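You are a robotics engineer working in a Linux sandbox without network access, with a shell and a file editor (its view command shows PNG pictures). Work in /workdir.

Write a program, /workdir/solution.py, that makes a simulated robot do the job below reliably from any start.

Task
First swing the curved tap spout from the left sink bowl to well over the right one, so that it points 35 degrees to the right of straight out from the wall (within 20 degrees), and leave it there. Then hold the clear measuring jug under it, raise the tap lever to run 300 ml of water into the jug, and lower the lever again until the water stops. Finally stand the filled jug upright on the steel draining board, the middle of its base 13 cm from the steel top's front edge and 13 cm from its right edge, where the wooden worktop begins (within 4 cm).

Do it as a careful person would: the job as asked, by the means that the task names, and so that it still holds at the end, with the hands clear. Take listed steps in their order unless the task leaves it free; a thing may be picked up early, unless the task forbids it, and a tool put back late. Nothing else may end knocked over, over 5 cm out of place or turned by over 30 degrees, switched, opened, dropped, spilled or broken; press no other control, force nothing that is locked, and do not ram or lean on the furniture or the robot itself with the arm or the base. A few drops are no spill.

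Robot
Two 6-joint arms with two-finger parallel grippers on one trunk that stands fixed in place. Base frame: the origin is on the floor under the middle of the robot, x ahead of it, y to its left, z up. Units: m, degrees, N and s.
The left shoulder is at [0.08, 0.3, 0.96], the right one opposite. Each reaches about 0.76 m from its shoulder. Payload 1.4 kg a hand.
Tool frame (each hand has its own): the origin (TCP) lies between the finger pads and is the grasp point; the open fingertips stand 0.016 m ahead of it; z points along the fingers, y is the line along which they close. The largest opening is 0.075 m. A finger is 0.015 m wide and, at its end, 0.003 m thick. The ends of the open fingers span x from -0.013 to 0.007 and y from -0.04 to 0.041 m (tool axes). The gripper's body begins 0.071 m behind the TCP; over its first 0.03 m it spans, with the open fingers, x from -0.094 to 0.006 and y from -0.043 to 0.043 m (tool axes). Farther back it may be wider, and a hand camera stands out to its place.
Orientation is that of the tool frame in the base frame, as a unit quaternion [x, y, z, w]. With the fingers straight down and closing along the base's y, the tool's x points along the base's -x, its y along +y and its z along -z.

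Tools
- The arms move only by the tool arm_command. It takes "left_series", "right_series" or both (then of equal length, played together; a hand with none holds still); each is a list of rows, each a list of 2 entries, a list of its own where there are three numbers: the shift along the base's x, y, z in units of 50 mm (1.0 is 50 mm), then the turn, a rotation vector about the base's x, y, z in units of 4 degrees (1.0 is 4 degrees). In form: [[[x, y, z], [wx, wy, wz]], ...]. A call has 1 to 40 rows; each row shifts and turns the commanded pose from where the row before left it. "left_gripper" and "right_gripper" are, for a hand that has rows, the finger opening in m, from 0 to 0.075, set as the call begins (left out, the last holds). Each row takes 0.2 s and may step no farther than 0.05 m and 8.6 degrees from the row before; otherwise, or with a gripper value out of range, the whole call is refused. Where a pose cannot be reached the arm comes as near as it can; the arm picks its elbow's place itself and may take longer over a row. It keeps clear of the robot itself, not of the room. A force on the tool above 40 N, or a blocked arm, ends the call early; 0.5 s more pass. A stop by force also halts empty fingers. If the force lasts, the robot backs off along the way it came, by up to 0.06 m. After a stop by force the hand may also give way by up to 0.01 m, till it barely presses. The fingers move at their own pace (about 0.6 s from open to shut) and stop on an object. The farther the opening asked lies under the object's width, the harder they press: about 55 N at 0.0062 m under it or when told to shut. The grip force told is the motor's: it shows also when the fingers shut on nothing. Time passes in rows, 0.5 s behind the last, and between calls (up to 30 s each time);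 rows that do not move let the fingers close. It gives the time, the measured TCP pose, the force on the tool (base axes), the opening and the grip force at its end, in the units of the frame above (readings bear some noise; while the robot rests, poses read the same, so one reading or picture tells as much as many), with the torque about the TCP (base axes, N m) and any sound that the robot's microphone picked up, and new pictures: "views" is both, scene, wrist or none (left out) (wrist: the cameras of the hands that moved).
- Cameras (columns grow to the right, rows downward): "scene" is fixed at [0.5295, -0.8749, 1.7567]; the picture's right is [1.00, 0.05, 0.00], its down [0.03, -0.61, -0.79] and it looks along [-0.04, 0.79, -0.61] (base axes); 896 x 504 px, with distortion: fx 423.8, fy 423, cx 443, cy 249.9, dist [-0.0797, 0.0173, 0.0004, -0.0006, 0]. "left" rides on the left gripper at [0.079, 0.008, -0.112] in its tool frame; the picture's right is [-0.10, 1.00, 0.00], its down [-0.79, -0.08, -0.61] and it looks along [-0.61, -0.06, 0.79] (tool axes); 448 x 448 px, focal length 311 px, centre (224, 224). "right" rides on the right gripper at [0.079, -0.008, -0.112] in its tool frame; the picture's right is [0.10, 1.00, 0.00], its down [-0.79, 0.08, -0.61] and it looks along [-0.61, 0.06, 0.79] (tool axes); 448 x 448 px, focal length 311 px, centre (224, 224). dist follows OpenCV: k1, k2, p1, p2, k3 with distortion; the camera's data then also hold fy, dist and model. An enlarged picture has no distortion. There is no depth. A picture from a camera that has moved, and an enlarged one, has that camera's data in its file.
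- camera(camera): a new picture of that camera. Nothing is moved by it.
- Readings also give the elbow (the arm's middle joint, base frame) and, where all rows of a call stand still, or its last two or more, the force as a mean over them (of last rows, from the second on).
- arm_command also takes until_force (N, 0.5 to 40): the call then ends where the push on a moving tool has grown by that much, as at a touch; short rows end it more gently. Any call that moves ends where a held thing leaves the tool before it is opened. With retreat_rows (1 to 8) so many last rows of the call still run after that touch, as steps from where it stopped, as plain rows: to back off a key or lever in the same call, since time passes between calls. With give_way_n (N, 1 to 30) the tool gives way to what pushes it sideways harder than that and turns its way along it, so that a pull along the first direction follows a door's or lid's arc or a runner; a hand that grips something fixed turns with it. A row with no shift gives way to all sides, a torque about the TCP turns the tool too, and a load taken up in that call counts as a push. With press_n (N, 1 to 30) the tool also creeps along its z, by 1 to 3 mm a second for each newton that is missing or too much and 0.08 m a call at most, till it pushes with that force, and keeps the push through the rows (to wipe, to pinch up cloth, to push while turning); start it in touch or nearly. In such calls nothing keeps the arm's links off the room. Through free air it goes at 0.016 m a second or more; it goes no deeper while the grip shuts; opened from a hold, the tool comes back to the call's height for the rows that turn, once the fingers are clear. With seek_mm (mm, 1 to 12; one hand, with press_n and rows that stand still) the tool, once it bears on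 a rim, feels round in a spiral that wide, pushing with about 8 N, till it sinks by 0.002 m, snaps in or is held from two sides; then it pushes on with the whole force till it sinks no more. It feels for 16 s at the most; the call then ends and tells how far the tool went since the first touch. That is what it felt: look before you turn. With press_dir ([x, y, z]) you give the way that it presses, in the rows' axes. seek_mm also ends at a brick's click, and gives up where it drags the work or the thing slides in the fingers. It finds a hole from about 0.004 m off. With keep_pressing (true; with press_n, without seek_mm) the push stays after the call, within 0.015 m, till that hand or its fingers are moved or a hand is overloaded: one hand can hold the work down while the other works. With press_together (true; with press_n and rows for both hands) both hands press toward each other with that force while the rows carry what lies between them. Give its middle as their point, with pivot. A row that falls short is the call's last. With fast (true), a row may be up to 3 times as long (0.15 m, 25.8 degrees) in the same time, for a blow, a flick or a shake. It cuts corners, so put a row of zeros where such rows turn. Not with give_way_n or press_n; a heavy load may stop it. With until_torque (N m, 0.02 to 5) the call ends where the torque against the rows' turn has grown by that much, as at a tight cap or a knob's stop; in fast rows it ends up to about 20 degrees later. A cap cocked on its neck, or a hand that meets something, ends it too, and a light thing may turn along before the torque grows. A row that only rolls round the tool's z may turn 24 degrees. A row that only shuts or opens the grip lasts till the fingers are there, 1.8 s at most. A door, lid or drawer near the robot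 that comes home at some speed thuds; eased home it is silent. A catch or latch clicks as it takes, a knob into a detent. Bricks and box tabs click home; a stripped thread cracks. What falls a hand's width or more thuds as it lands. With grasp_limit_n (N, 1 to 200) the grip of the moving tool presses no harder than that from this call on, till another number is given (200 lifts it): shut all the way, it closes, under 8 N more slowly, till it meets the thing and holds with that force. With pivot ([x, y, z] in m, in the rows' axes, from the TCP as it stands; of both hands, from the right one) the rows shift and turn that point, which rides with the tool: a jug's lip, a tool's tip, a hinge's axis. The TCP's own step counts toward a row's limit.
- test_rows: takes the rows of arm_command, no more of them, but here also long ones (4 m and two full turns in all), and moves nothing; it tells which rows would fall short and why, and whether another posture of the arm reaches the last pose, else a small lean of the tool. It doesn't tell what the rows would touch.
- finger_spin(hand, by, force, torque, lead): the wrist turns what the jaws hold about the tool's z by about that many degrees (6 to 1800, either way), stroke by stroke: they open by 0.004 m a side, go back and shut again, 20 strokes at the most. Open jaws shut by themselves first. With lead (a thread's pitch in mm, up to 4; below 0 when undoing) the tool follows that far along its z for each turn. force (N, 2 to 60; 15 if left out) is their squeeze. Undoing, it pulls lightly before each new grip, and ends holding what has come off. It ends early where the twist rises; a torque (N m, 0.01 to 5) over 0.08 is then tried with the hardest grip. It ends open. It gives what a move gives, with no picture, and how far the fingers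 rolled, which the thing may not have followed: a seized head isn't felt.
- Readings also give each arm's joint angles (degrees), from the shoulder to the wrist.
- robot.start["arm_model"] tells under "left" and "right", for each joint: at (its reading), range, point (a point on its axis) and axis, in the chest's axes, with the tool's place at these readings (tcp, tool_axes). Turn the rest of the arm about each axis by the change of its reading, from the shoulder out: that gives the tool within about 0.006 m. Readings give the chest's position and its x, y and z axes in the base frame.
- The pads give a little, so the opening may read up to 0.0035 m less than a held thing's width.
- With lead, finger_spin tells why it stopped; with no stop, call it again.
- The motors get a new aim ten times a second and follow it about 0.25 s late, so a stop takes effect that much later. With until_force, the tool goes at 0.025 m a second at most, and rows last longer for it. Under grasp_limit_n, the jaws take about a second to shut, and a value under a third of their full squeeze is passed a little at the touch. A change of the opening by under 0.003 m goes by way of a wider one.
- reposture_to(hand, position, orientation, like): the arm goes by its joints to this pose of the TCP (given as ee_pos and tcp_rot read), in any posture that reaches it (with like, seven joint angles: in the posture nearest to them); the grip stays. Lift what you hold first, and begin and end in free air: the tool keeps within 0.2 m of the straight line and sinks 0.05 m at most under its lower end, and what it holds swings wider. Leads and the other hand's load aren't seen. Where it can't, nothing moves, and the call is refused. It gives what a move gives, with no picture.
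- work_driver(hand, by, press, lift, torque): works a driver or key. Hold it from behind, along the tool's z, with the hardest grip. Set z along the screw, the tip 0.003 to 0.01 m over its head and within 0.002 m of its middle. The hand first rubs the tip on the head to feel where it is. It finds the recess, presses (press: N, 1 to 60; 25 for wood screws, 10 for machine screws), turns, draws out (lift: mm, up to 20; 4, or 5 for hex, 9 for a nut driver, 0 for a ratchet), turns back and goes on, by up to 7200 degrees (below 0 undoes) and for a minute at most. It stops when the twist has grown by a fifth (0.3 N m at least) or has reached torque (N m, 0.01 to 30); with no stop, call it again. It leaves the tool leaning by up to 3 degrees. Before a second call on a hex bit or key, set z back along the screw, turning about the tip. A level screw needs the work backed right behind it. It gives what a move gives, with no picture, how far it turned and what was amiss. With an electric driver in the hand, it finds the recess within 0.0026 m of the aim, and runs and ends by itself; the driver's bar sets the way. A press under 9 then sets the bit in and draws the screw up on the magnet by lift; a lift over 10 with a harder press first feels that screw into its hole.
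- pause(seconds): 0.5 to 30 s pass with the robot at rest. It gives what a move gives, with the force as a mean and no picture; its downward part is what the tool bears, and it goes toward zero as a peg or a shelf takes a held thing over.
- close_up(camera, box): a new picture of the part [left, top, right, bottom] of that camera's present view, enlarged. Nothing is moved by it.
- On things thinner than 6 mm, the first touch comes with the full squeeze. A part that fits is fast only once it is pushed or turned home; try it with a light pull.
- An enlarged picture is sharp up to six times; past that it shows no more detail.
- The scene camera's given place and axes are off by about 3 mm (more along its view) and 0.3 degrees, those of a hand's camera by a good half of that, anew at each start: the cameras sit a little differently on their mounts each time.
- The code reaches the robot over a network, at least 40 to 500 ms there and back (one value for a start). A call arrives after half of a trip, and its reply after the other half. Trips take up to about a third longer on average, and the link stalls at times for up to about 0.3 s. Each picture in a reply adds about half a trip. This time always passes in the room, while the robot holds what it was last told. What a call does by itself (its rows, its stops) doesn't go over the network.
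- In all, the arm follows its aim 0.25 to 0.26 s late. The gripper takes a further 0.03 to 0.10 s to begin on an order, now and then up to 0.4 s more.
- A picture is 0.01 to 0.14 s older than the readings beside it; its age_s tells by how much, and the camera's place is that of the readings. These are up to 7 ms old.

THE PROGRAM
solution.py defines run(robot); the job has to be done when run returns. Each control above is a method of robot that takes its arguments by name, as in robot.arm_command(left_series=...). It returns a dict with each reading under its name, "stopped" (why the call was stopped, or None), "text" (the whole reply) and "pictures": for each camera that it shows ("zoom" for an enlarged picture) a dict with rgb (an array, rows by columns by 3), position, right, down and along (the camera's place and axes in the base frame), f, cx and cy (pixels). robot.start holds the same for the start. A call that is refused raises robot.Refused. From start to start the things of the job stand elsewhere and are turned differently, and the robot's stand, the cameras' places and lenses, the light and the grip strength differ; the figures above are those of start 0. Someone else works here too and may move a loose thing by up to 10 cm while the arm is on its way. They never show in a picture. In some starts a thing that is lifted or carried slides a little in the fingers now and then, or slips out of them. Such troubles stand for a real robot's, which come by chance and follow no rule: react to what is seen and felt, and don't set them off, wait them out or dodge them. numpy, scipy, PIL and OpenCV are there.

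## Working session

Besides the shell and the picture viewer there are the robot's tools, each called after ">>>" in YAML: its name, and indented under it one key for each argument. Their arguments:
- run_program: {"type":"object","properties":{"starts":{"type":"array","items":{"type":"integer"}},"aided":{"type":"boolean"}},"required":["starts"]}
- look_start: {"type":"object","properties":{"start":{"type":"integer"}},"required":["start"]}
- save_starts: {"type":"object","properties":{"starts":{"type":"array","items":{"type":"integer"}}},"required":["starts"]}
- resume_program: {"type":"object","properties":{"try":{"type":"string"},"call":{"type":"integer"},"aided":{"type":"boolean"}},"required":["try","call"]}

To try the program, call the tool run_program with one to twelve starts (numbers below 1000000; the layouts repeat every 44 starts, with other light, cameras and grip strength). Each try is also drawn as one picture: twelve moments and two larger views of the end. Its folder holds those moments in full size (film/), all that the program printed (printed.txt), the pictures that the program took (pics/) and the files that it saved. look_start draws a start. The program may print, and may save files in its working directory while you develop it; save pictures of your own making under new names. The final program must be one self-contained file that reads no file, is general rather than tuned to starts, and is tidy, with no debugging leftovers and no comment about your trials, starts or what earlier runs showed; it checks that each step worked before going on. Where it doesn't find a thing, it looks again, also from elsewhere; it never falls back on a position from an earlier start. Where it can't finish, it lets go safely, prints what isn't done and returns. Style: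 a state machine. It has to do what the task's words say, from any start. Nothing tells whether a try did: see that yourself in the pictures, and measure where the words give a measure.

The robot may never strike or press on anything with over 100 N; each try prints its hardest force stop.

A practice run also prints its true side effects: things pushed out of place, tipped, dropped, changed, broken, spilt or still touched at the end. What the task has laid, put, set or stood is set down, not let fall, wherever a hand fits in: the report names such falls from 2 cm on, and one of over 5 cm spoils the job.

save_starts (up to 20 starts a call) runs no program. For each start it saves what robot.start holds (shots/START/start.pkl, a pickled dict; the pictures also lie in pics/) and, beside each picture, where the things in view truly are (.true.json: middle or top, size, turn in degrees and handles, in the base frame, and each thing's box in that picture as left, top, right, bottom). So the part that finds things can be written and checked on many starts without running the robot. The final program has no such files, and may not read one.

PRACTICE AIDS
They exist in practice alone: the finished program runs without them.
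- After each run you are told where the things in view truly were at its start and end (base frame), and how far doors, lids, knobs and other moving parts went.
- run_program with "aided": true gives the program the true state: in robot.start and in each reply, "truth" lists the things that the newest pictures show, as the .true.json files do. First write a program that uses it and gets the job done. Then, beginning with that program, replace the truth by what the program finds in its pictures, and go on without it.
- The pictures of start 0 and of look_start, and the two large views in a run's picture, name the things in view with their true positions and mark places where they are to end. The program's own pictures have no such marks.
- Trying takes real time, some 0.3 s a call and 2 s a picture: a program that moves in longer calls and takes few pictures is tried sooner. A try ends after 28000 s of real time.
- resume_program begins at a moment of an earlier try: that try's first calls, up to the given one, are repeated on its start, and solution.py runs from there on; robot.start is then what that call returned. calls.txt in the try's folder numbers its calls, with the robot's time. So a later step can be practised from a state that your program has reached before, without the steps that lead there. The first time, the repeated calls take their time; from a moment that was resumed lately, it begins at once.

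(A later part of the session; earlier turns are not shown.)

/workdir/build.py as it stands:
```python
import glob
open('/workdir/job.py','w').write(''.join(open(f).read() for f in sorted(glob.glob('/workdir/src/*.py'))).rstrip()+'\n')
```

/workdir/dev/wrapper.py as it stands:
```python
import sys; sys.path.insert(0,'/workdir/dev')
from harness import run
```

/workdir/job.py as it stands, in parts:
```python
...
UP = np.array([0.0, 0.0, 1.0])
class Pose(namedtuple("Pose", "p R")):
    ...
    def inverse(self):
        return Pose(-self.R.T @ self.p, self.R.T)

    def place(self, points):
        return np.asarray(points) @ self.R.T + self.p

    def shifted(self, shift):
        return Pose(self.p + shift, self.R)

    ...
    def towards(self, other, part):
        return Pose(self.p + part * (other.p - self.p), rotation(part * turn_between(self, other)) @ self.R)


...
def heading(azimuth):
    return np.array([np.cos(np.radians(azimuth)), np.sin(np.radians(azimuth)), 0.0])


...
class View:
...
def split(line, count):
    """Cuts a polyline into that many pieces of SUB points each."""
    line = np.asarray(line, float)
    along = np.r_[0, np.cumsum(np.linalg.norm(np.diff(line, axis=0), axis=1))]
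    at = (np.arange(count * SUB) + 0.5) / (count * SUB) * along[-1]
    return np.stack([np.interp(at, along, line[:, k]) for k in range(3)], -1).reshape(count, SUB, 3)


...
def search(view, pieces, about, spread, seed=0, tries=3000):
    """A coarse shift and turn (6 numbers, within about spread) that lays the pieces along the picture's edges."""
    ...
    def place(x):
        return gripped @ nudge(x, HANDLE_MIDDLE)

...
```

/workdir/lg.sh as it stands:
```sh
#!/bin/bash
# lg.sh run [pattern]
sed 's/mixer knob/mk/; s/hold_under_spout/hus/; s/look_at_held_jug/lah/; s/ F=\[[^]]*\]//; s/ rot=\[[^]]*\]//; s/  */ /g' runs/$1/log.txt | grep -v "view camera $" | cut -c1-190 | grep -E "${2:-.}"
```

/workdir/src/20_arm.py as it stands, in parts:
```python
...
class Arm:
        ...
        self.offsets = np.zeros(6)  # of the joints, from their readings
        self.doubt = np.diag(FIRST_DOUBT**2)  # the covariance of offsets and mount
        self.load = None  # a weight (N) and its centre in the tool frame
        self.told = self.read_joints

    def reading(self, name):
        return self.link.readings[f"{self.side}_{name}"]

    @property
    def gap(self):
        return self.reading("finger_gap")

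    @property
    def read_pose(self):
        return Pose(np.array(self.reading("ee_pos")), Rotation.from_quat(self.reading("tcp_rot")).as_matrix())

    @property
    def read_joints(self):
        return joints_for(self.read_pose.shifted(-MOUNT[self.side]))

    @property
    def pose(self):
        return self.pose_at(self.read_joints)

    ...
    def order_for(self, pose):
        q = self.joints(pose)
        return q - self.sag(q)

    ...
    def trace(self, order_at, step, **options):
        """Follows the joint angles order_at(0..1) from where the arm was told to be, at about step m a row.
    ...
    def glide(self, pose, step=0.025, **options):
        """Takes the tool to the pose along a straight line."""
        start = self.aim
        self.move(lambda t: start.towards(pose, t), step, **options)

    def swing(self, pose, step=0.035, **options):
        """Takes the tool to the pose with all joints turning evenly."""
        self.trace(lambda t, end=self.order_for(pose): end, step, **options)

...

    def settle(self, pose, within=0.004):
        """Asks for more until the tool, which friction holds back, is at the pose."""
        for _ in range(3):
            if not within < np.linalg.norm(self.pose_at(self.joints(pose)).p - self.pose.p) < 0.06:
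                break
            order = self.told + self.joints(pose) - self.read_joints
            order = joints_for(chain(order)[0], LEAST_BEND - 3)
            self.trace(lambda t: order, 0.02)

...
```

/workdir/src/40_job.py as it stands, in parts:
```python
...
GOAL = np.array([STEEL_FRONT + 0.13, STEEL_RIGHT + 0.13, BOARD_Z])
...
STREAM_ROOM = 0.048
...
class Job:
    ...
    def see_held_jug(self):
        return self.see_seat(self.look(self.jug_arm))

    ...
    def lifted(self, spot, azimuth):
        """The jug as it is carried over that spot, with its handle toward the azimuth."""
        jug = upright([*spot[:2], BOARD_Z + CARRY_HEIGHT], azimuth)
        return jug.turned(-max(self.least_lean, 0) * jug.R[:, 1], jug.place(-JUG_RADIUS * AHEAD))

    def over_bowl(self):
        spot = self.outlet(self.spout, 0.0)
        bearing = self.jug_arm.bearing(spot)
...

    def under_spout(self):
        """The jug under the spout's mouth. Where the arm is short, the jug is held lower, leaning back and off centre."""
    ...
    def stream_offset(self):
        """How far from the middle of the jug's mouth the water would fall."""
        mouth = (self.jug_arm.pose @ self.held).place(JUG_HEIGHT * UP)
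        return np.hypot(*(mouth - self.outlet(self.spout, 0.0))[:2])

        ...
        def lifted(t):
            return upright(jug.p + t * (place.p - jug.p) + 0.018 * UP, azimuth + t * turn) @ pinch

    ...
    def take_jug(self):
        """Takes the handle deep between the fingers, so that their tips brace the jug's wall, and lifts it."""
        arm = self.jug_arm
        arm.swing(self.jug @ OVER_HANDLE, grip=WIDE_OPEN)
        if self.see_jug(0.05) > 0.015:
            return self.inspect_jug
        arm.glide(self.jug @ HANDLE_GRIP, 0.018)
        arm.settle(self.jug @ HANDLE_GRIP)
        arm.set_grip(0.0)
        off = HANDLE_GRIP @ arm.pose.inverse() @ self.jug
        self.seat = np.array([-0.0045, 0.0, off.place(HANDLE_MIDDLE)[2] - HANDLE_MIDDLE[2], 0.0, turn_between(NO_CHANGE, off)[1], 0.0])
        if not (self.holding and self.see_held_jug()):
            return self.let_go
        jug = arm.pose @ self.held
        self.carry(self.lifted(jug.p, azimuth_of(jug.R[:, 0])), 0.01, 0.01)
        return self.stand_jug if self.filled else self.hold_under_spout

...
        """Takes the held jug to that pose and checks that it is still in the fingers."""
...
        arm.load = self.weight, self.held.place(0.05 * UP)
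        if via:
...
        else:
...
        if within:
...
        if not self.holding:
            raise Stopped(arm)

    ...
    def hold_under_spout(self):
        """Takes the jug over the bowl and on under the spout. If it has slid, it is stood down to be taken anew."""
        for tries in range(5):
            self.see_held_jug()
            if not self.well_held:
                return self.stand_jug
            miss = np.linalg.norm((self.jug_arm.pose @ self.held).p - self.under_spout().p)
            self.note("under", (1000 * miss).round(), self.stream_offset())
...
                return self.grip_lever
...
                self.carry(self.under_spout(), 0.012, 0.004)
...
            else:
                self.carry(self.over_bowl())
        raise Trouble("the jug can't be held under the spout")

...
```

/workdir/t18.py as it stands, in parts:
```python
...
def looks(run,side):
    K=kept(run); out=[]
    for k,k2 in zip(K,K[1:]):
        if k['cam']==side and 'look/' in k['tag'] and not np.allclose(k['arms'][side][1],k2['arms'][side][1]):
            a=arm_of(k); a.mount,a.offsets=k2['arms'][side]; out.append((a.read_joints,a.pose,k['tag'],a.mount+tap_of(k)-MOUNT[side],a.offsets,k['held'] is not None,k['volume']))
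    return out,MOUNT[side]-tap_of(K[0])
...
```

```bash
cd /workdir && cp dev/wrapper.py solution.py && python3 - <<'EOF'
def rep(a,b,n=1):
    global s
    assert s.count(a)==n,(a,s.count(a))
    s=s.replace(a,b)
p='src/20_arm.py'; s=open(p).read()
rep('''    def settle(self, pose, within=0.004):
''','''    def sweep(self, via, pose, step):
        """Swings to via and glides on to the pose. A loaded arm that halts at full stretch sags so far that it counts as blocked."""
        start, middle = self.told, self.order_for(via)
        self.trace(lambda t: start + 3 * t * (middle - start) if t < 1 / 3 else self.order_for(via.towards(pose, 1.5 * t - 0.5)), step)

    def settle(self, pose, within=0.004):
''')
open(p,'w').write(s)
p='src/40_job.py'; s=open(p).read()
rep('''    def carry(self, jug, step=0.02, within=None):
        """Takes the held jug to that pose and checks that it is still in the fingers."""
        arm = self.jug_arm
        arm.load = self.weight, self.held.place(0.05 * UP)
        arm.glide(jug @ self.held.inverse(), step)
        if within:
            arm.settle(jug @ self.held.inverse(), within)
''','''    def carry(self, jug, step=0.02, within=None, via=None):
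        """Takes the held jug to that pose and checks that it is still in the fingers."""
        arm, grip = self.jug_arm, self.held.inverse()
        arm.load = self.weight, self.held.place(0.05 * UP)
        if via:
            arm.sweep(via @ grip, jug @ grip, step)
        else:
            arm.glide(jug @ grip, step)
        if within:
            arm.settle(jug @ grip, within)
''')
rep('''        if self.stream_offset() < 0.18:
            arm.swing(self.over_bowl() @ self.held.inverse(), 0.015)
            self.carry(self.over_bowl(), 0.012, 0.008)
''','')
rep('''        self.see_held_jug()
        self.carry(self.lifted(GOAL, azimuth))
''','''        self.see_held_jug()
        self.carry(self.lifted(GOAL, azimuth), via=self.over_bowl() if self.in_bowl else None)
''')
rep('''        return self.lifted(spot - 0.135 * heading(bearing), bearing + 180)
''','''        return self.lifted(spot - 0.135 * heading(bearing), bearing + 180).shifted(0.003 * self.weight * UP)
''')
rep('''    @property
    def held(self):
''','''    @property
    def in_bowl(self):
        return self.stream_offset() < 0.18

    @property
    def held(self):
''')
rep('''            if miss < 0.005 + 0.002 * tries and self.stream_offset() < STREAM_ROOM:
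                return self.grip_lever
            if self.stream_offset() > 0.18:
                self.carry(self.over_bowl())
            else:
                self.carry(self.under_spout(), 0.012, 0.004)
''','''            if (miss < 0.005 + 0.002 * tries or self.dosed) and self.stream_offset() < STREAM_ROOM - 0.005:
                return self.grip_lever
            if self.in_bowl:
                self.carry(self.under_spout(), 0.012, 0.004)
            elif self.dosed:
                self.carry(self.under_spout(), via=self.over_bowl())
            else:
                self.carry(self.over_bowl())
''')
open(p,'w').write(s)
EOF
python3 build.py
```

```text
(no output)
```

```bash
cd /workdir && python3 - <<'EOF'
p='src/40_job.py'; s=open(p).read()
a='''            elif self.dosed:
                self.carry(self.under_spout(), via=self.over_bowl())
'''
assert a in s; s=s.replace(a,''); open(p,'w').write(s)
EOF
python3 build.py; for s in 21 22 23 24 25 26; do echo == $s; ./lg.sh 031_start$s "> (see jug|water|turn|scene)|stopped|let_go/set" | cut -c1-100; done
```

```text
== 21
 > scene jug [-0.192 -0.615 0.897]
 > see jug 0.08 [-0.205 -0.537 0.9 ] -55
 > scene jug [-0.192 -0.615 0.897]
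 > see jug 0.11 [-0.188 -0.615 0.901] -8
 > see jug 0.06 [-0.279 -0.52 0.894] 10
 > see jug 0.13 [-0.191 -0.611 0.902] -8
 > see jug 0.13 [-0.191 -0.611 0.901] -9
 > turn 95 [-0.33 -0.53 0.897] 85 dip 40
 > see jug 0.09 [-0.246 -0.575 0.895] 163
 > see jug 0.22 [-0.098 -0.605 0.898] -9
 > see jug 0.23 [-0.096 -0.604 0.898] -10
 > turn 85 [-0.33 -0.53 0.897] 75 dip 32
 > see jug 0.21 [-0.098 -0.604 0.897] -9
 > see jug 0.22 [-0.325 -0.541 0.897] 74
 > turn 61 [-0.33 -0.53 0.897] 135 dip 50
 > see jug 0.23 [-0.327 -0.54 0.896] 74
 > see jug 0.24 [-0.327 -0.538 0.897] 137
 > see jug 0.23 [-0.329 -0.536 0.898] 137
 > water 88.0 0.59 expected 80
 > water 218.93680000000478 0.5 expected 218
 > water 296.8864000000096 0.51 expected 292
 > water 294.8864000000096 0.53 expected 297
#125 t=343.8 let_go/set_grip r at=[-0.408 -0.504 0.98 ] err=[ 1 -2 2] dq=[ 0.1 -0.1 -0.7 0.3] gap=0.
 > see jug 0.21 [-0.35 -0.551 0.898] 141
== 22
 > scene jug [-0.271 -0.417 0.896]
 > see jug 0.25 [-0.271 -0.418 0.898] 32
 > turn 68 [-0.27 -0.45 0.897] 99 dip 50
 > see jug 0.18 [-0.272 -0.416 0.898] 31
 > see jug 0.27 [-0.274 -0.447 0.898] 96
 > turn 63 [-0.27 -0.45 0.897] 159 dip 50
 > see jug 0.22 [-0.274 -0.447 0.898] 97
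 > see jug 0.22 [-0.274 -0.454 0.898] 163
 > see jug 0.27 [-0.275 -0.453 0.898] 163
 > water 105.17920000017412 0.58 expected 104
 > water 240.68560000018323 0.52 expected 236
 > water 300.49600000019234 0.52 expected 295
 > water 300.49600000019234 0.55 expected 300
#102 t=325.2 let_go/set_grip r at=[-0.415 -0.519 0.982] err=[1 0 0] dq=[ 0.4 -0.4 0.2 -0. ] gap=0.07
 > see jug 0.21 [-0.352 -0.552 0.898] 156
== 23
 > scene jug [-0.217 -0.573 0.898]
 > see jug 0.17 [-0.214 -0.58 0.899] -95
 > turn -44 [-0.21 -0.53 0.897] -139 dip 50
 > see jug 0.13 [-0.236 -0.606 0.9 ] -117
 > see jug 0.16 [-0.217 -0.578 0.898] -97
 > turn -43 [-0.21 -0.53 0.897] -139 dip 50
 > see jug 0.12 [-0.238 -0.6 0.901] -20
 > see jug 0.16 [-0.218 -0.581 0.901] -94
 > turn -45 [-0.21 -0.53 0.897] -139 dip 50
 > see jug 0.16 [-0.218 -0.582 0.904] -93
 > see jug 0.19 [-0.211 -0.527 0.901] -146
 > see jug 0.08 [-0.225 -0.574 0.893] 144
 > see jug 0.18 [-0.206 -0.453 0.899] -146
 > see jug 0.2 [-0.204 -0.453 0.899] -146
 > see jug 0.19 [-0.203 -0.454 0.898] -146
 > water 99.0 0.59 expected 92
 > water 226.93679999999998 0.56 expected 228
 > water 304.8863999999999 0.56 expected 299
 > water 302.8863999999999 0.58 expected 305
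#111 t=363.7 let_go/set_grip r at=[-0.424 -0.535 0.978] err=[1 0 2] dq=[ 0. -0.5 0.6 0.2] gap=0.075 
 > see jug 0.17 [-0.35 -0.549 0.897] 170
== 24
 > scene jug [-0.242 -0.483 0.897]
 > see jug 0.18 [-0.242 -0.485 0.899] 74
 > turn 64 [-0.27 -0.53 0.897] 138 dip 50
 > see jug 0.18 [-0.242 -0.482 0.898] 74
 > see jug 0.19 [-0.271 -0.529 0.898] 145
 > see jug 0.21 [-0.272 -0.528 0.898] 144
 > water 97.0 0.57 expected 98
 > water 236.5063999999942 0.49 expected 225
 > water 295.31679999998835 0.44 expected 291
 > water 298.31679999998835 0.43 expected 295
#87 t=264.3 let_go/set_grip r at=[-0.408 -0.504 0.986] err=[ 0 0 -1] dq=[ 0.2 0.1 -0. -0. ] gap=0.07
 > see jug 0.17 [-0.359 -0.553 0.897] 142
== 25
 > scene jug [-0.386 -0.569 0.897]
 > see jug 0.25 [-0.388 -0.568 0.897] -11
 > turn 87 [-0.33 -0.53 0.897] 76 dip 50
 > see jug 0.24 [-0.382 -0.569 0.894] -11
 > see jug 0.27 [-0.323 -0.534 0.896] 70
 > turn 66 [-0.33 -0.53 0.897] 136 dip 50
 > see jug 0.22 [-0.326 -0.533 0.896] 70
 > see jug 0.27 [-0.334 -0.529 0.896] 139
 > see jug 0.24 [-0.332 -0.53 0.898] 139
 > water 100.0 0.59 expected 98
 > water 235.50639999999999 0.56 expected 231
 > water 299.8864 0.56 expected 298
 > water 299.8864 0.57 expected 300
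#100 t=312.0 let_go/set_grip r at=[-0.412 -0.501 0.98 ] err=[-1 0 0] dq=[ 0.2 -0.7 1.4 -0.3] gap=0.0
 > see jug 0.23 [-0.356 -0.546 0.897] 140
== 26
 > scene jug [-0.215 -0.455 0.897]
 > see jug 0.21 [-0.216 -0.456 0.897] 74
 > turn 74 [-0.21 -0.45 0.897] 148 dip 40
 > see jug 0.19 [-0.218 -0.454 0.898] 76
 > see jug 0.21 [-0.213 -0.453 0.898] 156
 > see jug 0.24 [-0.214 -0.453 0.9 ] 155
 > water 89.0 0.58 expected 80
 > water 218.93679999998045 0.54 expected 220
 > water 290.88639999996093 0.52 expected 292
 > water 309.1487999999414 0.52 expected 304
 > water 309.1487999999414 0.53 expected 309
#93 t=255.5 let_go/set_grip r at=[-0.408 -0.505 0.982] err=[ 1 -3 4] dq=[-0.1 -0.8 0.8 0.2] gap=0.07
 > see jug 0.21 [-0.353 -0.55 0.899] 142
```

>>> run_program:
  starts: [12,27,28,29,30,31,32,33]
  aided: true

```text
start 12: the program ran to its end; ended at 314 s after 109 calls; force stops 0; side effects: none; picture: runs/035_start12/film.png
truly, at the start (base frame, m): tap spout middle [0.753, 0.364, 1.173], turned to -45.0 degrees (shut 35.0, open -45.0); measuring jug middle [0.378, -0.171, 0.971], turned 99.0 degrees; steel draining board top [0.515, -0.17, 0.897], turned -90.0 degrees; power button middle [0.331, -0.363, 0.79], slid to -0.0 (shut 0.0, open 0.002); tumbler middle [0.52, -0.61, 0.946], turned -90.0 degrees; mug middle [0.48, -0.77, 0.947], turned 150.0 degrees
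truly, at the end (base frame, m): tap spout middle [0.747, 0.299, 1.173], turned to 34.0 degrees (shut 35.0, open -45.0); measuring jug middle [0.417, -0.223, 0.969], turned 171.0 degrees; steel draining board top [0.515, -0.17, 0.897], turned -90.0 degrees; tap lever middle [0.791, 0.387, 1.007], turned to -0.0 degrees (shut 0.0, open 32.0)
truly, parts that move: tap spout turns from 35 (shut) to -45 (open) degrees: -45 at the start, -45 to 34 on the way, 34 at the end; power button slides from 0 (shut) to 2 (open) mm: -0 at the start, -0 to -0 on the way, -0 at the end; tap lever turns from 0 (shut) to 32 (open) degrees: 0 at the start, 0 to 18.8 on the way, -0 at the end; tap mixer knob turns from 0 (shut) to 60 (open) degrees: 0 at the start, -1.6 to 0 on the way, -1.4 at the end; start button slides from 0 (shut) to 2 (open) mm: -0 at the start, -0 to -0 on the way, -0 at the end
Done: the jug holds 303 ml.

start 27: the program ran to its end; ended at 318 s after 119 calls; force stops 0; side effects: none; picture: runs/035_start27/film.png
truly, at the start (base frame, m): tap spout middle [0.753, 0.364, 1.173], turned to -45.0 degrees (shut 35.0, open -45.0); measuring jug middle [0.48, -0.192, 0.969], turned 77.0 degrees; steel draining board top [0.515, -0.17, 0.897], turned -90.0 degrees; power button middle [0.331, -0.363, 0.79], slid to -0.0 (shut 0.0, open 0.002); tumbler middle [0.52, -0.61, 0.946], turned -90.0 degrees
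truly, at the end (base frame, m): tap spout middle [0.747, 0.299, 1.173], turned to 32.9 degrees (shut 35.0, open -45.0); measuring jug middle [0.422, -0.218, 0.969], turned 169.0 degrees; tap lever middle [0.791, 0.387, 1.007], turned to -0.0 degrees (shut 0.0, open 32.0)
truly, parts that move: tap spout turns from 35 (shut) to -45 (open) degrees: -45 at the start, -45 to 32.9 on the way, 32.9 at the end; power button slides from 0 (shut) to 2 (open) mm: -0 at the start, -0 to -0 on the way, -0 at the end; tap lever turns from 0 (shut) to 32 (open) degrees: 0 at the start, 0 to 19.6 on the way, -0 at the end; tap mixer knob turns from 0 (shut) to 60 (open) degrees: 0 at the start, -1 to 0.1 on the way, -0.9 at the end
Done: the jug holds 303 ml.

start 28: the program ran to its end; ended at 261 s after 95 calls; force stops 0; side effects: none; picture: runs/035_start28/film.png
truly, at the start (base frame, m): tap spout middle [0.753, 0.114, 1.173], turned to -45.0 degrees (shut 35.0, open -45.0); measuring jug middle [0.594, -0.443, 0.969], turned -140.0 degrees; steel draining board top [0.515, -0.42, 0.897], turned -90.0 degrees; power button middle [0.331, -0.614, 0.79], slid to -0.0 (shut 0.0, open 0.002)
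truly, at the end (base frame, m): tap spout middle [0.747, 0.048, 1.173], turned to 34.5 degrees (shut 35.0, open -45.0); measuring jug middle [0.425, -0.461, 0.969], turned 134.0 degrees; steel draining board top [0.515, -0.42, 0.897], turned -90.0 degrees
truly, parts that move: tap spout turns from 35 (shut) to -45 (open) degrees: -45 at the start, -45 to 34.5 on the way, 34.5 at the end; power button slides from 0 (shut) to 2 (open) mm: -0 at the start, -0 to -0 on the way, -0 at the end; tap lever turns from 0 (shut) to 32 (open) degrees: 0 at the start, 0 to 18.5 on the way, -0 at the end; tap mixer knob turns from 0 (shut) to 60 (open) degrees: 0 at the start, -1.6 to 0 on the way, -0 at the end
Done: the jug holds 301 ml.

start 29: the program ran to its end; ended at 327 s after 107 calls; force stops 0; side effects: none; picture: runs/035_start29/film.png
truly, at the start (base frame, m): tap spout middle [0.753, 0.264, 1.173], turned to -45.0 degrees (shut 35.0, open -45.0); measuring jug middle [0.532, -0.24, 0.969], turned 145.0 degrees; steel draining board top [0.515, -0.27, 0.897], turned -90.0 degrees; power button middle [0.331, -0.463, 0.79], slid to -0.0 (shut 0.0, open 0.002); tumbler middle [0.52, -0.71, 0.946], turned -90.0 degrees
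truly, at the end (base frame, m): tap spout middle [0.748, 0.198, 1.173], turned to 35.2 degrees (shut 35.0, open -45.0); measuring jug middle [0.423, -0.316, 0.969], turned 158.0 degrees; steel draining board top [0.515, -0.27, 0.897], turned -90.0 degrees; tap lever middle [0.791, 0.287, 1.007], turned to -0.0 degrees (shut 0.0, open 32.0)
truly, parts that move: tap spout turns from 35 (shut) to -45 (open) degrees: -45 at the start, -45 to 35.2 on the way, 35.2 at the end; power button slides from 0 (shut) to 2 (open) mm: -0 at the start, -0 to -0 on the way, -0 at the end; tap lever turns from 0 (shut) to 32 (open) degrees: 0 at the start, 0 to 18.4 on the way, -0 at the end; tap mixer knob turns from 0 (shut) to 60 (open) degrees: 0 at the start, -1 to 0 on the way, -1 at the end
Done: the jug holds 300 ml.

start 30: the program ran to its end; ended at 208 s after 75 calls; force stops 0; side effects: none; picture: runs/035_start30/film.png
truly, at the start (base frame, m): tap spout middle [0.753, 0.164, 1.173], turned to -45.0 degrees (shut 35.0, open -45.0); measuring jug middle [0.414, -0.447, 0.969], turned 161.0 degrees; steel draining board top [0.515, -0.37, 0.897], turned -90.0 degrees; power button middle [0.331, -0.564, 0.79], slid to -0.0 (shut 0.0, open 0.002)
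truly, at the end (base frame, m): tap spout middle [0.747, 0.099, 1.173], turned to 33.8 degrees (shut 35.0, open -45.0); measuring jug middle [0.424, -0.412, 0.969], turned 141.0 degrees; steel draining board top [0.515, -0.37, 0.897], turned -90.0 degrees
truly, parts that move: tap spout turns from 35 (shut) to -45 (open) degrees: -45 at the start, -45 to 33.8 on the way, 33.8 at the end; power button slides from 0 (shut) to 2 (open) mm: -0 at the start, -0 to -0 on the way, -0 at the end; tap lever turns from 0 (shut) to 32 (open) degrees: 0 at the start, 0 to 18.8 on the way, -0 at the end; tap mixer knob turns from 0 (shut) to 60 (open) degrees: 0 at the start, -1.8 to 0 on the way, -1.8 at the end
Done: the jug holds 298 ml.

start 31: the program ran to its end; ended at 340 s after 104 calls; force stops 0; side effects: none; picture: runs/035_start31/film.png
truly, at the start (base frame, m): tap spout middle [0.753, 0.364, 1.173], turned to -45.0 degrees (shut 35.0, open -45.0); measuring jug middle [0.496, -0.14, 0.969], turned 36.0 degrees; steel draining board top [0.515, -0.17, 0.897], turned -90.0 degrees; power button middle [0.331, -0.363, 0.79], slid to -0.0 (shut 0.0, open 0.002); tumbler middle [0.52, -0.61, 0.946], turned -90.0 degrees; mug middle [0.48, -0.77, 0.947], turned 150.0 degrees
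truly, at the end (base frame, m): tap spout middle [0.747, 0.298, 1.173], turned to 34.2 degrees (shut 35.0, open -45.0); measuring jug middle [0.421, -0.221, 0.969], turned 170.0 degrees; steel draining board top [0.515, -0.17, 0.897], turned -90.0 degrees; tap lever middle [0.79, 0.387, 1.007], turned to -0.0 degrees (shut 0.0, open 32.0)
truly, parts that move: tap spout turns from 35 (shut) to -45 (open) degrees: -45 at the start, -45 to 34.2 on the way, 34.2 at the end; power button slides from 0 (shut) to 2 (open) mm: -0 at the start, -0 to -0 on the way, -0 at the end; tap lever turns from 0 (shut) to 32 (open) degrees: 0 at the start, 0 to 18.6 on the way, -0 at the end; tap mixer knob turns from 0 (shut) to 60 (open) degrees: 0 at the start, -0.6 to 0 on the way, -0.5 at the end; start button slides from 0 (shut) to 2 (open) mm: -0 at the start, -0 to -0 on the way, -0 at the end
Done: the jug holds 302 ml.

start 32: the program ran to its end; ended at 394 s after 128 calls; force stops 0; side effects: none; picture: runs/035_start32/film.png
truly, at the start (base frame, m): tap spout middle [0.753, 0.114, 1.173], turned to -45.0 degrees (shut 35.0, open -45.0); measuring jug middle [0.539, -0.405, 0.969], turned -69.0 degrees; steel draining board top [0.515, -0.42, 0.897], turned -90.0 degrees; power button middle [0.331, -0.614, 0.79], slid to -0.0 (shut 0.0, open 0.002)
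truly, at the end (base frame, m): tap spout middle [0.746, 0.05, 1.173], turned to 32.4 degrees (shut 35.0, open -45.0); measuring jug middle [0.43, -0.459, 0.969], turned 128.0 degrees; steel draining board top [0.515, -0.42, 0.897], turned -90.0 degrees
truly, parts that move: tap spout turns from 35 (shut) to -45 (open) degrees: -45 at the start, -45 to 32.4 on the way, 32.4 at the end; power button slides from 0 (shut) to 2 (open) mm: -0 at the start, -0 to -0 on the way, -0 at the end; tap lever turns from 0 (shut) to 32 (open) degrees: 0 at the start, 0 to 18.1 on the way, -0 at the end; tap mixer knob turns from 0 (shut) to 60 (open) degrees: 0 at the start, -1.7 to 0 on the way, -0.7 at the end
Done: the jug holds 304 ml.

start 33: the program ran to its end; ended at 353 s after 117 calls; force stops 0; side effects: none; picture: runs/035_start33/film.png
truly, at the start (base frame, m): tap spout middle [0.753, 0.364, 1.173], turned to -45.0 degrees (shut 35.0, open -45.0); measuring jug middle [0.451, -0.108, 0.969], turned -76.0 degrees; steel draining board top [0.515, -0.17, 0.897], turned -90.0 degrees; power button middle [0.331, -0.363, 0.79], slid to -0.0 (shut 0.0, open 0.002); tumbler middle [0.52, -0.61, 0.946], turned -90.0 degrees; mug middle [0.48, -0.77, 0.947], turned 150.0 degrees
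truly, at the end (base frame, m): tap spout middle [0.748, 0.297, 1.173], turned to 35.5 degrees (shut 35.0, open -45.0); measuring jug middle [0.423, -0.222, 0.969], turned 170.0 degrees; tap lever middle [0.791, 0.387, 1.007], turned to -0.0 degrees (shut 0.0, open 32.0)
truly, parts that move: tap spout turns from 35 (shut) to -45 (open) degrees: -45 at the start, -45 to 35.5 on the way, 35.5 at the end; power button slides from 0 (shut) to 2 (open) mm: -0 at the start, -0 to -0 on the way, -0 at the end; tap lever turns from 0 (shut) to 32 (open) degrees: 0 at the start, 0 to 18.9 on the way, -0 at the end; tap mixer knob turns from 0 (shut) to 60 (open) degrees: 0 at the start, -1.3 to 0.1 on the way, -1 at the end
Done: the jug holds 304 ml.
```

```bash
cd /workdir && cat > sm.py <<'EOF'
# summary of runs: anomalies only
import re,sys,glob,numpy as np
for f in sorted(sum((glob.glob(f'runs/{a}*/log.txt') for a in sys.argv[1:]),[])):
    true=None; out=[]; qs=[]; seats=[]; water=[]; n=0; turns=0; takes=0; tilts=[0]; looks=[]; dosed=0; tag=''
    for l in open(f):
        m=re.match(r'#(\d+) (?:t=\S+ )?(\S+)',l)
        if m: n=int(m[1]); tag=m[2].split('/')[0]
        m=re.search(r'TRUE jug \[([^]]*)\] yaw (\S+) tilt (\d+)',l)
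        if m: true=np.array(m[1].split(),float),float(m[2]); tilts.append(int(m[3]))
        m=re.search(r'> see jug (\S+) \[([^]]*)\] (\S+)',l)
        if m:
            q=float(m[1]); qs.append(q)
            if true:
                e=1000*np.linalg.norm(np.array(m[2].split(),float)[:2]-true[0]); y=(float(m[3])-true[1]+180)%360-180
                if (e>9 or abs(y)>6) and q>=.105 or q<.125 and e<9: out.append(f'#{n} {tag[:4]} q{q} e{e:.0f} y{y:.0f}')
            elif q<.125: out.append(f'#{n} {tag[:4]} q{q}')
        m=re.search(r'> seat (\S+) \[([^]]*)\]',l)
        if m: seats.append((float(m[1]),*np.array(m[2].split(),float)[[2,4]]))
        m=re.search(r'> water (\S+) (\S+) expected (\S+)',l)
        if m: water.append(f'{float(m[1]):.0f}/{m[3]}'+('' if float(m[2])>.4 else f'(q{m[2]})'))
        m=re.search(r'> dosed (\S+)',l)
        if m: dosed=m[1]
        m=re.search(r'> look \w+ (\S+)',l)
        if m: looks.append(float(m[1]))
        turns+='turn_jug/set_grip' in l; takes+='take_jug/set_grip' in l
        if 'stopped' in l or 'REFUSED' in l or 'reach' in l or 'Error' in l: out.append(f'#{n} {tag} STOP '+re.sub(r'.*(stopped in|out of reach|REFUSED)',r'\1',l)[:60].strip())
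    s=np.array(seats or [(0,0,0)])
    print(f[5:-8],f'n{n} turns {turns//2} takes {takes} jugq {min(qs or [0]):.2f}-{np.median(qs or [0]):.2f} seatq {s[:,0].min():.2f} z{s[:,1].min():.0f} tip{s[:,2].min():.0f} tilt{max(tilts)} looks<.16: {sum(q<.16 for q in looks)}/{len(looks)} water',*water,'dosed',dosed)
    for o in out: print('     ',o)
EOF
python3 sm.py 030 031_start2[1-6] 035
```

```text
030_start12 n127 turns 1 takes 1 jugq 0.12-0.18 seatq 0.03 z-9 tip-1 tilt37 looks<.16: 0/19 water 176/92(q0.07) 179/92(q0.06) 335/221(q0.29) 336/221(q0.29) 76/297(q0.38) 263/138 323/293 321/323 dosed 540
      #93 leave_spout STOP stopped in row 16 (right hand)': 'the arm was blocked; the c
      #95 leave_spout STOP stopped in row 11 (right hand)': 'the arm was blocked; the c
      #99 leave_spout STOP stopped in row 3 (right hand)': 'the arm was blocked; the co
      #101 leave_spout STOP stopped in row 8 (right hand)': 'the arm was blocked; the co
      #104 leave_spout STOP stopped in row 2 (right hand)': 'the arm was blocked; the co
      #106 leave_spout STOP stopped in row 9 (right hand)': 'the arm was blocked; the co
      #126 insp q0.12 e1 y1
030_start13 n92 turns 1 takes 1 jugq 0.22-0.23 seatq 0.15 z-5 tip-3 tilt15 looks<.16: 0/19 water 86/86 223/215 297/293 296/297 dosed 284
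030_start14 n82 turns 0 takes 1 jugq 0.22-0.22 seatq 0.16 z-4 tip-11 tilt17 looks<.16: 0/17 water 93/86 214/222 290/292 305/302 305/305 dosed 296
030_start17 n88 turns 0 takes 1 jugq 0.09-0.21 seatq 0.11 z-2 tip-2 tilt10 looks<.16: 0/20 water 90/86 228/224 294/292 296/294 dosed 276
030_start18 n81 turns 0 takes 1 jugq 0.20-0.20 seatq 0.15 z-6 tip-0 tilt12 looks<.16: 0/17 water 93/86 221/222 287/293 304/300 304/304 dosed 288
030_start20 n77 turns 0 takes 1 jugq 0.20-0.21 seatq 0.12 z0 tip-9 tilt16 looks<.16: 0/17 water 95/92 227/227 301/297 305/301 dosed 289
031_start21 n130 turns 2 takes 1 jugq 0.06-0.21 seatq 0.19 z-3 tip-3 tilt13 looks<.16: 0/28 water 88/80 219/218 297/292 295/297 dosed 270
      #26 insp q0.11 e4 y0
031_start22 n107 turns 2 takes 1 jugq 0.18-0.22 seatq 0.19 z-9 tip1 tilt11 looks<.16: 0/21 water 105/104 241/236 300/295 300/300 dosed 286
031_start23 n116 turns 1 takes 1 jugq 0.08-0.17 seatq 0.10 z-1 tip-0 tilt13 looks<.16: 4/26 water 99/92 227/228 305/299 303/305 dosed 282
      #24 turn q0.13 e33 y-22
      #30 turn q0.12 e30 y75
031_start24 n92 turns 1 takes 1 jugq 0.17-0.18 seatq 0.16 z-7 tip-9 tilt20 looks<.16: 0/19 water 97/98 237/225 295/291 298/295 dosed 280
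031_start25 n105 turns 2 takes 1 jugq 0.22-0.24 seatq 0.20 z-4 tip0 tilt11 looks<.16: 0/21 water 100/98 236/231 300/298 300/300 dosed 288
031_start26 n98 turns 1 takes 1 jugq 0.19-0.21 seatq 0.15 z-2 tip-5 tilt18 looks<.16: 0/19 water 89/80 219/220 291/292 309/304 309/309 dosed 282
035_start12 n109 turns 1 takes 2 jugq 0.18-0.21 seatq 0.14 z-18 tip-7 tilt18 looks<.16: 1/25 water 91/92 229/219 306/299 303/306 dosed 289
035_start27 n119 turns 2 takes 1 jugq 0.10-0.22 seatq 0.19 z-6 tip0 tilt10 looks<.16: 1/25 water 91/86 230/218 303/296 303/303 dosed 268
035_start28 n95 turns 1 takes 1 jugq 0.20-0.22 seatq 0.15 z-2 tip-11 tilt23 looks<.16: 0/20 water 87/86 221/217 302/298 301/302 dosed 291
035_start29 n107 turns 0 takes 2 jugq 0.19-0.21 seatq 0.08 z-19 tip-24 tilt18 looks<.16: 2/26 water 92/92 228/221 302/297 300/302 dosed 289
035_start30 n75 turns 0 takes 1 jugq 0.23-0.25 seatq 0.17 z-8 tip1 tilt10 looks<.16: 0/17 water 93/86 219/222 297/298 298/297 dosed 284
035_start31 n104 turns 2 takes 1 jugq 0.20-0.22 seatq 0.16 z-7 tip1 tilt11 looks<.16: 0/21 water 106/104 244/238 303/299 302/303 dosed 286
035_start32 n128 turns 2 takes 2 jugq 0.18-0.21 seatq 0.08 z-12 tip-8 tilt16 looks<.16: 0/28 water 91/92 223/219 303/299 304/303 dosed 297
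035_start33 n117 turns 1 takes 2 jugq 0.11-0.22 seatq 0.14 z-21 tip-18 tilt14 looks<.16: 0/28 water 104/98 234/231 303/298 304/303 dosed 280
      #24 turn q0.11 e74 y-27
```

```bash
cd /workdir && wc -l src/*.py job.py && cat dev/wrapper.py dev/harness.py
```

```text
    68 src/10_geometry.py
   244 src/20_arm.py
   411 src/30_vision.py
   551 src/40_job.py
  1274 job.py
  2548 total
import sys; sys.path.insert(0,'/workdir/dev')
from harness import run
import os; os.environ['OMP_NUM_THREADS']='1'; os.environ['OPENBLAS_NUM_THREADS']='1'
import sys,pickle,time,traceback
sys.path.insert(0,'/workdir')
import numpy as np, job
from job import *
cv2.setNumThreads(1); np.set_printoptions(suppress=True,linewidth=200)
def where(depth=2):
    fr=sys._getframe(depth); names=[]
    while fr and fr.f_code.co_name!='run':
        if fr.f_code.co_name not in('call','follow','trace','move','<lambda>','<module>','<genexpr>','wrapped'): names.append(fr.f_code.co_name)
        fr=fr.f_back
    return '/'.join(names[::-1])
class Proxy:
    """logs every call; hides the truth from the program"""
    limit=420
    def __init__(s,robot):
        s.r=robot; s.start=robot.start; s.Refused=robot.Refused; s.f=open('log.txt','w'); s.n=0; s.truth={}; s.job=None; s.kept=[]; s.note(robot.start); s.t0=time.time(); s.read={}
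    def log(s,*a): print(*a,file=s.f,flush=True)
    def note(s,r):
        for t in r.get('truth',[]) or []: s.truth[t['name']]=t
    def tr(s):
        T=s.truth
        if 'measuring jug' not in T or 'tap spout' not in T: return ''
        j=T['measuring jug']; o=np.array(T['tap spout']['pivot']); p=np.array(j['centre'])-o-0.0135*heading(j['yaw'])
        return f"TRUE jug {p[:2].round(3)} yaw {j.get('yaw')} tilt {j.get('tilt')} foot {j.get('foot_top_z',[0])[0]} "+' '.join(f"{k[4:]} {v.get('now')}" for k,v in T.items() if k.startswith('tap'))
    def __getattr__(s,name):
        def call(**k):
            if s.n>s.limit or time.time()-s.t0>2400: s.log('HARNESS LIMIT'); raise SystemExit('harness limit')
            try: r=getattr(s.r,name)(**k)
            except s.Refused as e: s.log('REFUSED',name,e); raise
            s.n+=1; s.note(r); tag=where(); J=s.job
            if 'left_ee_pos' in r: s.read={a:b for a,b in r.items() if a.startswith(('left_','right_'))}
            if name=='arm_command':
                for h in('left','right'):
                    if h+'_series' in k:
                        arm=[a for a in(J.tap_arm,J.jug_arm) if a.side==h][0]; aim=chain(arm.told)[0].shifted(MOUNT[h])
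                        for sh,tu in k[h+'_series']: aim=Pose(aim.p+0.05*np.array(sh),rotation(4*np.array(tu))@aim.R)
                        P=Pose(np.array(r[h+'_ee_pos']),Rotation.from_quat(r[h+'_tcp_rot']).as_matrix()); K=arm.pose_at(joints_for(P.shifted(-MOUNT[h])))
                        extra={a:b for a,b in r.items() if not a.startswith(('left_','right_','chest')) and 'allow a turn' not in a and a not in('text','pictures','truth','t','stopped','stops so far')}
                        s.log(f"#{s.n} t={r['t']:.1f} {tag} {h[0]} at={np.round(K.p,3)} err={np.round((P.p-aim.p)*1000).astype(int)} dq={np.round(joints_for(P.shifted(-MOUNT[h]))-joints_for(aim.shifted(-MOUNT[h])),1)[1:5]} F={r[h+'_wrist_force']} gap={r[h+'_finger_gap']}",r['stopped'] or '',extra or '')
            else:
                s.log(f"#{s.n} {tag} {name}",s.tr() if 'pictures' in r and r['pictures'] else '')
                for cam,pic in (r.get('pictures') or {}).items():
                    pic=dict(pic); pic['png']=cv2.imencode('.png',pic.pop('rgb'))[1]
                    st={a.side:(a.mount,a.offsets) for a in(getattr(J,'tap_arm',None),getattr(J,'jug_arm',None)) if a}
                    s.kept.append(dict(tag=tag,cam=k.get('camera'),zoom=cam=='zoom',pic=pic,truth=dict(s.truth),read=s.read,n=s.n,arms=st,held=J.held if J.seat is not None else None,seat=J.seat,jug=getattr(J,'jug',None),volume=getattr(J,'volume',None),to_sink=getattr(J,'to_sink',None)))
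            return r
        return call
def run(robot,cls=Job):
    p=Proxy(robot); j=p.job=cls(p); j.note=lambda *a:p.log('     >',*a)
    try: j.run()
    except Exception: p.log(traceback.format_exc()); print(traceback.format_exc()[-300:])
    finally: pickle.dump(p.kept,open('kept.pkl','wb')); p.log('real',round(time.time()-p.t0),'cpu',round(time.process_time()))
```

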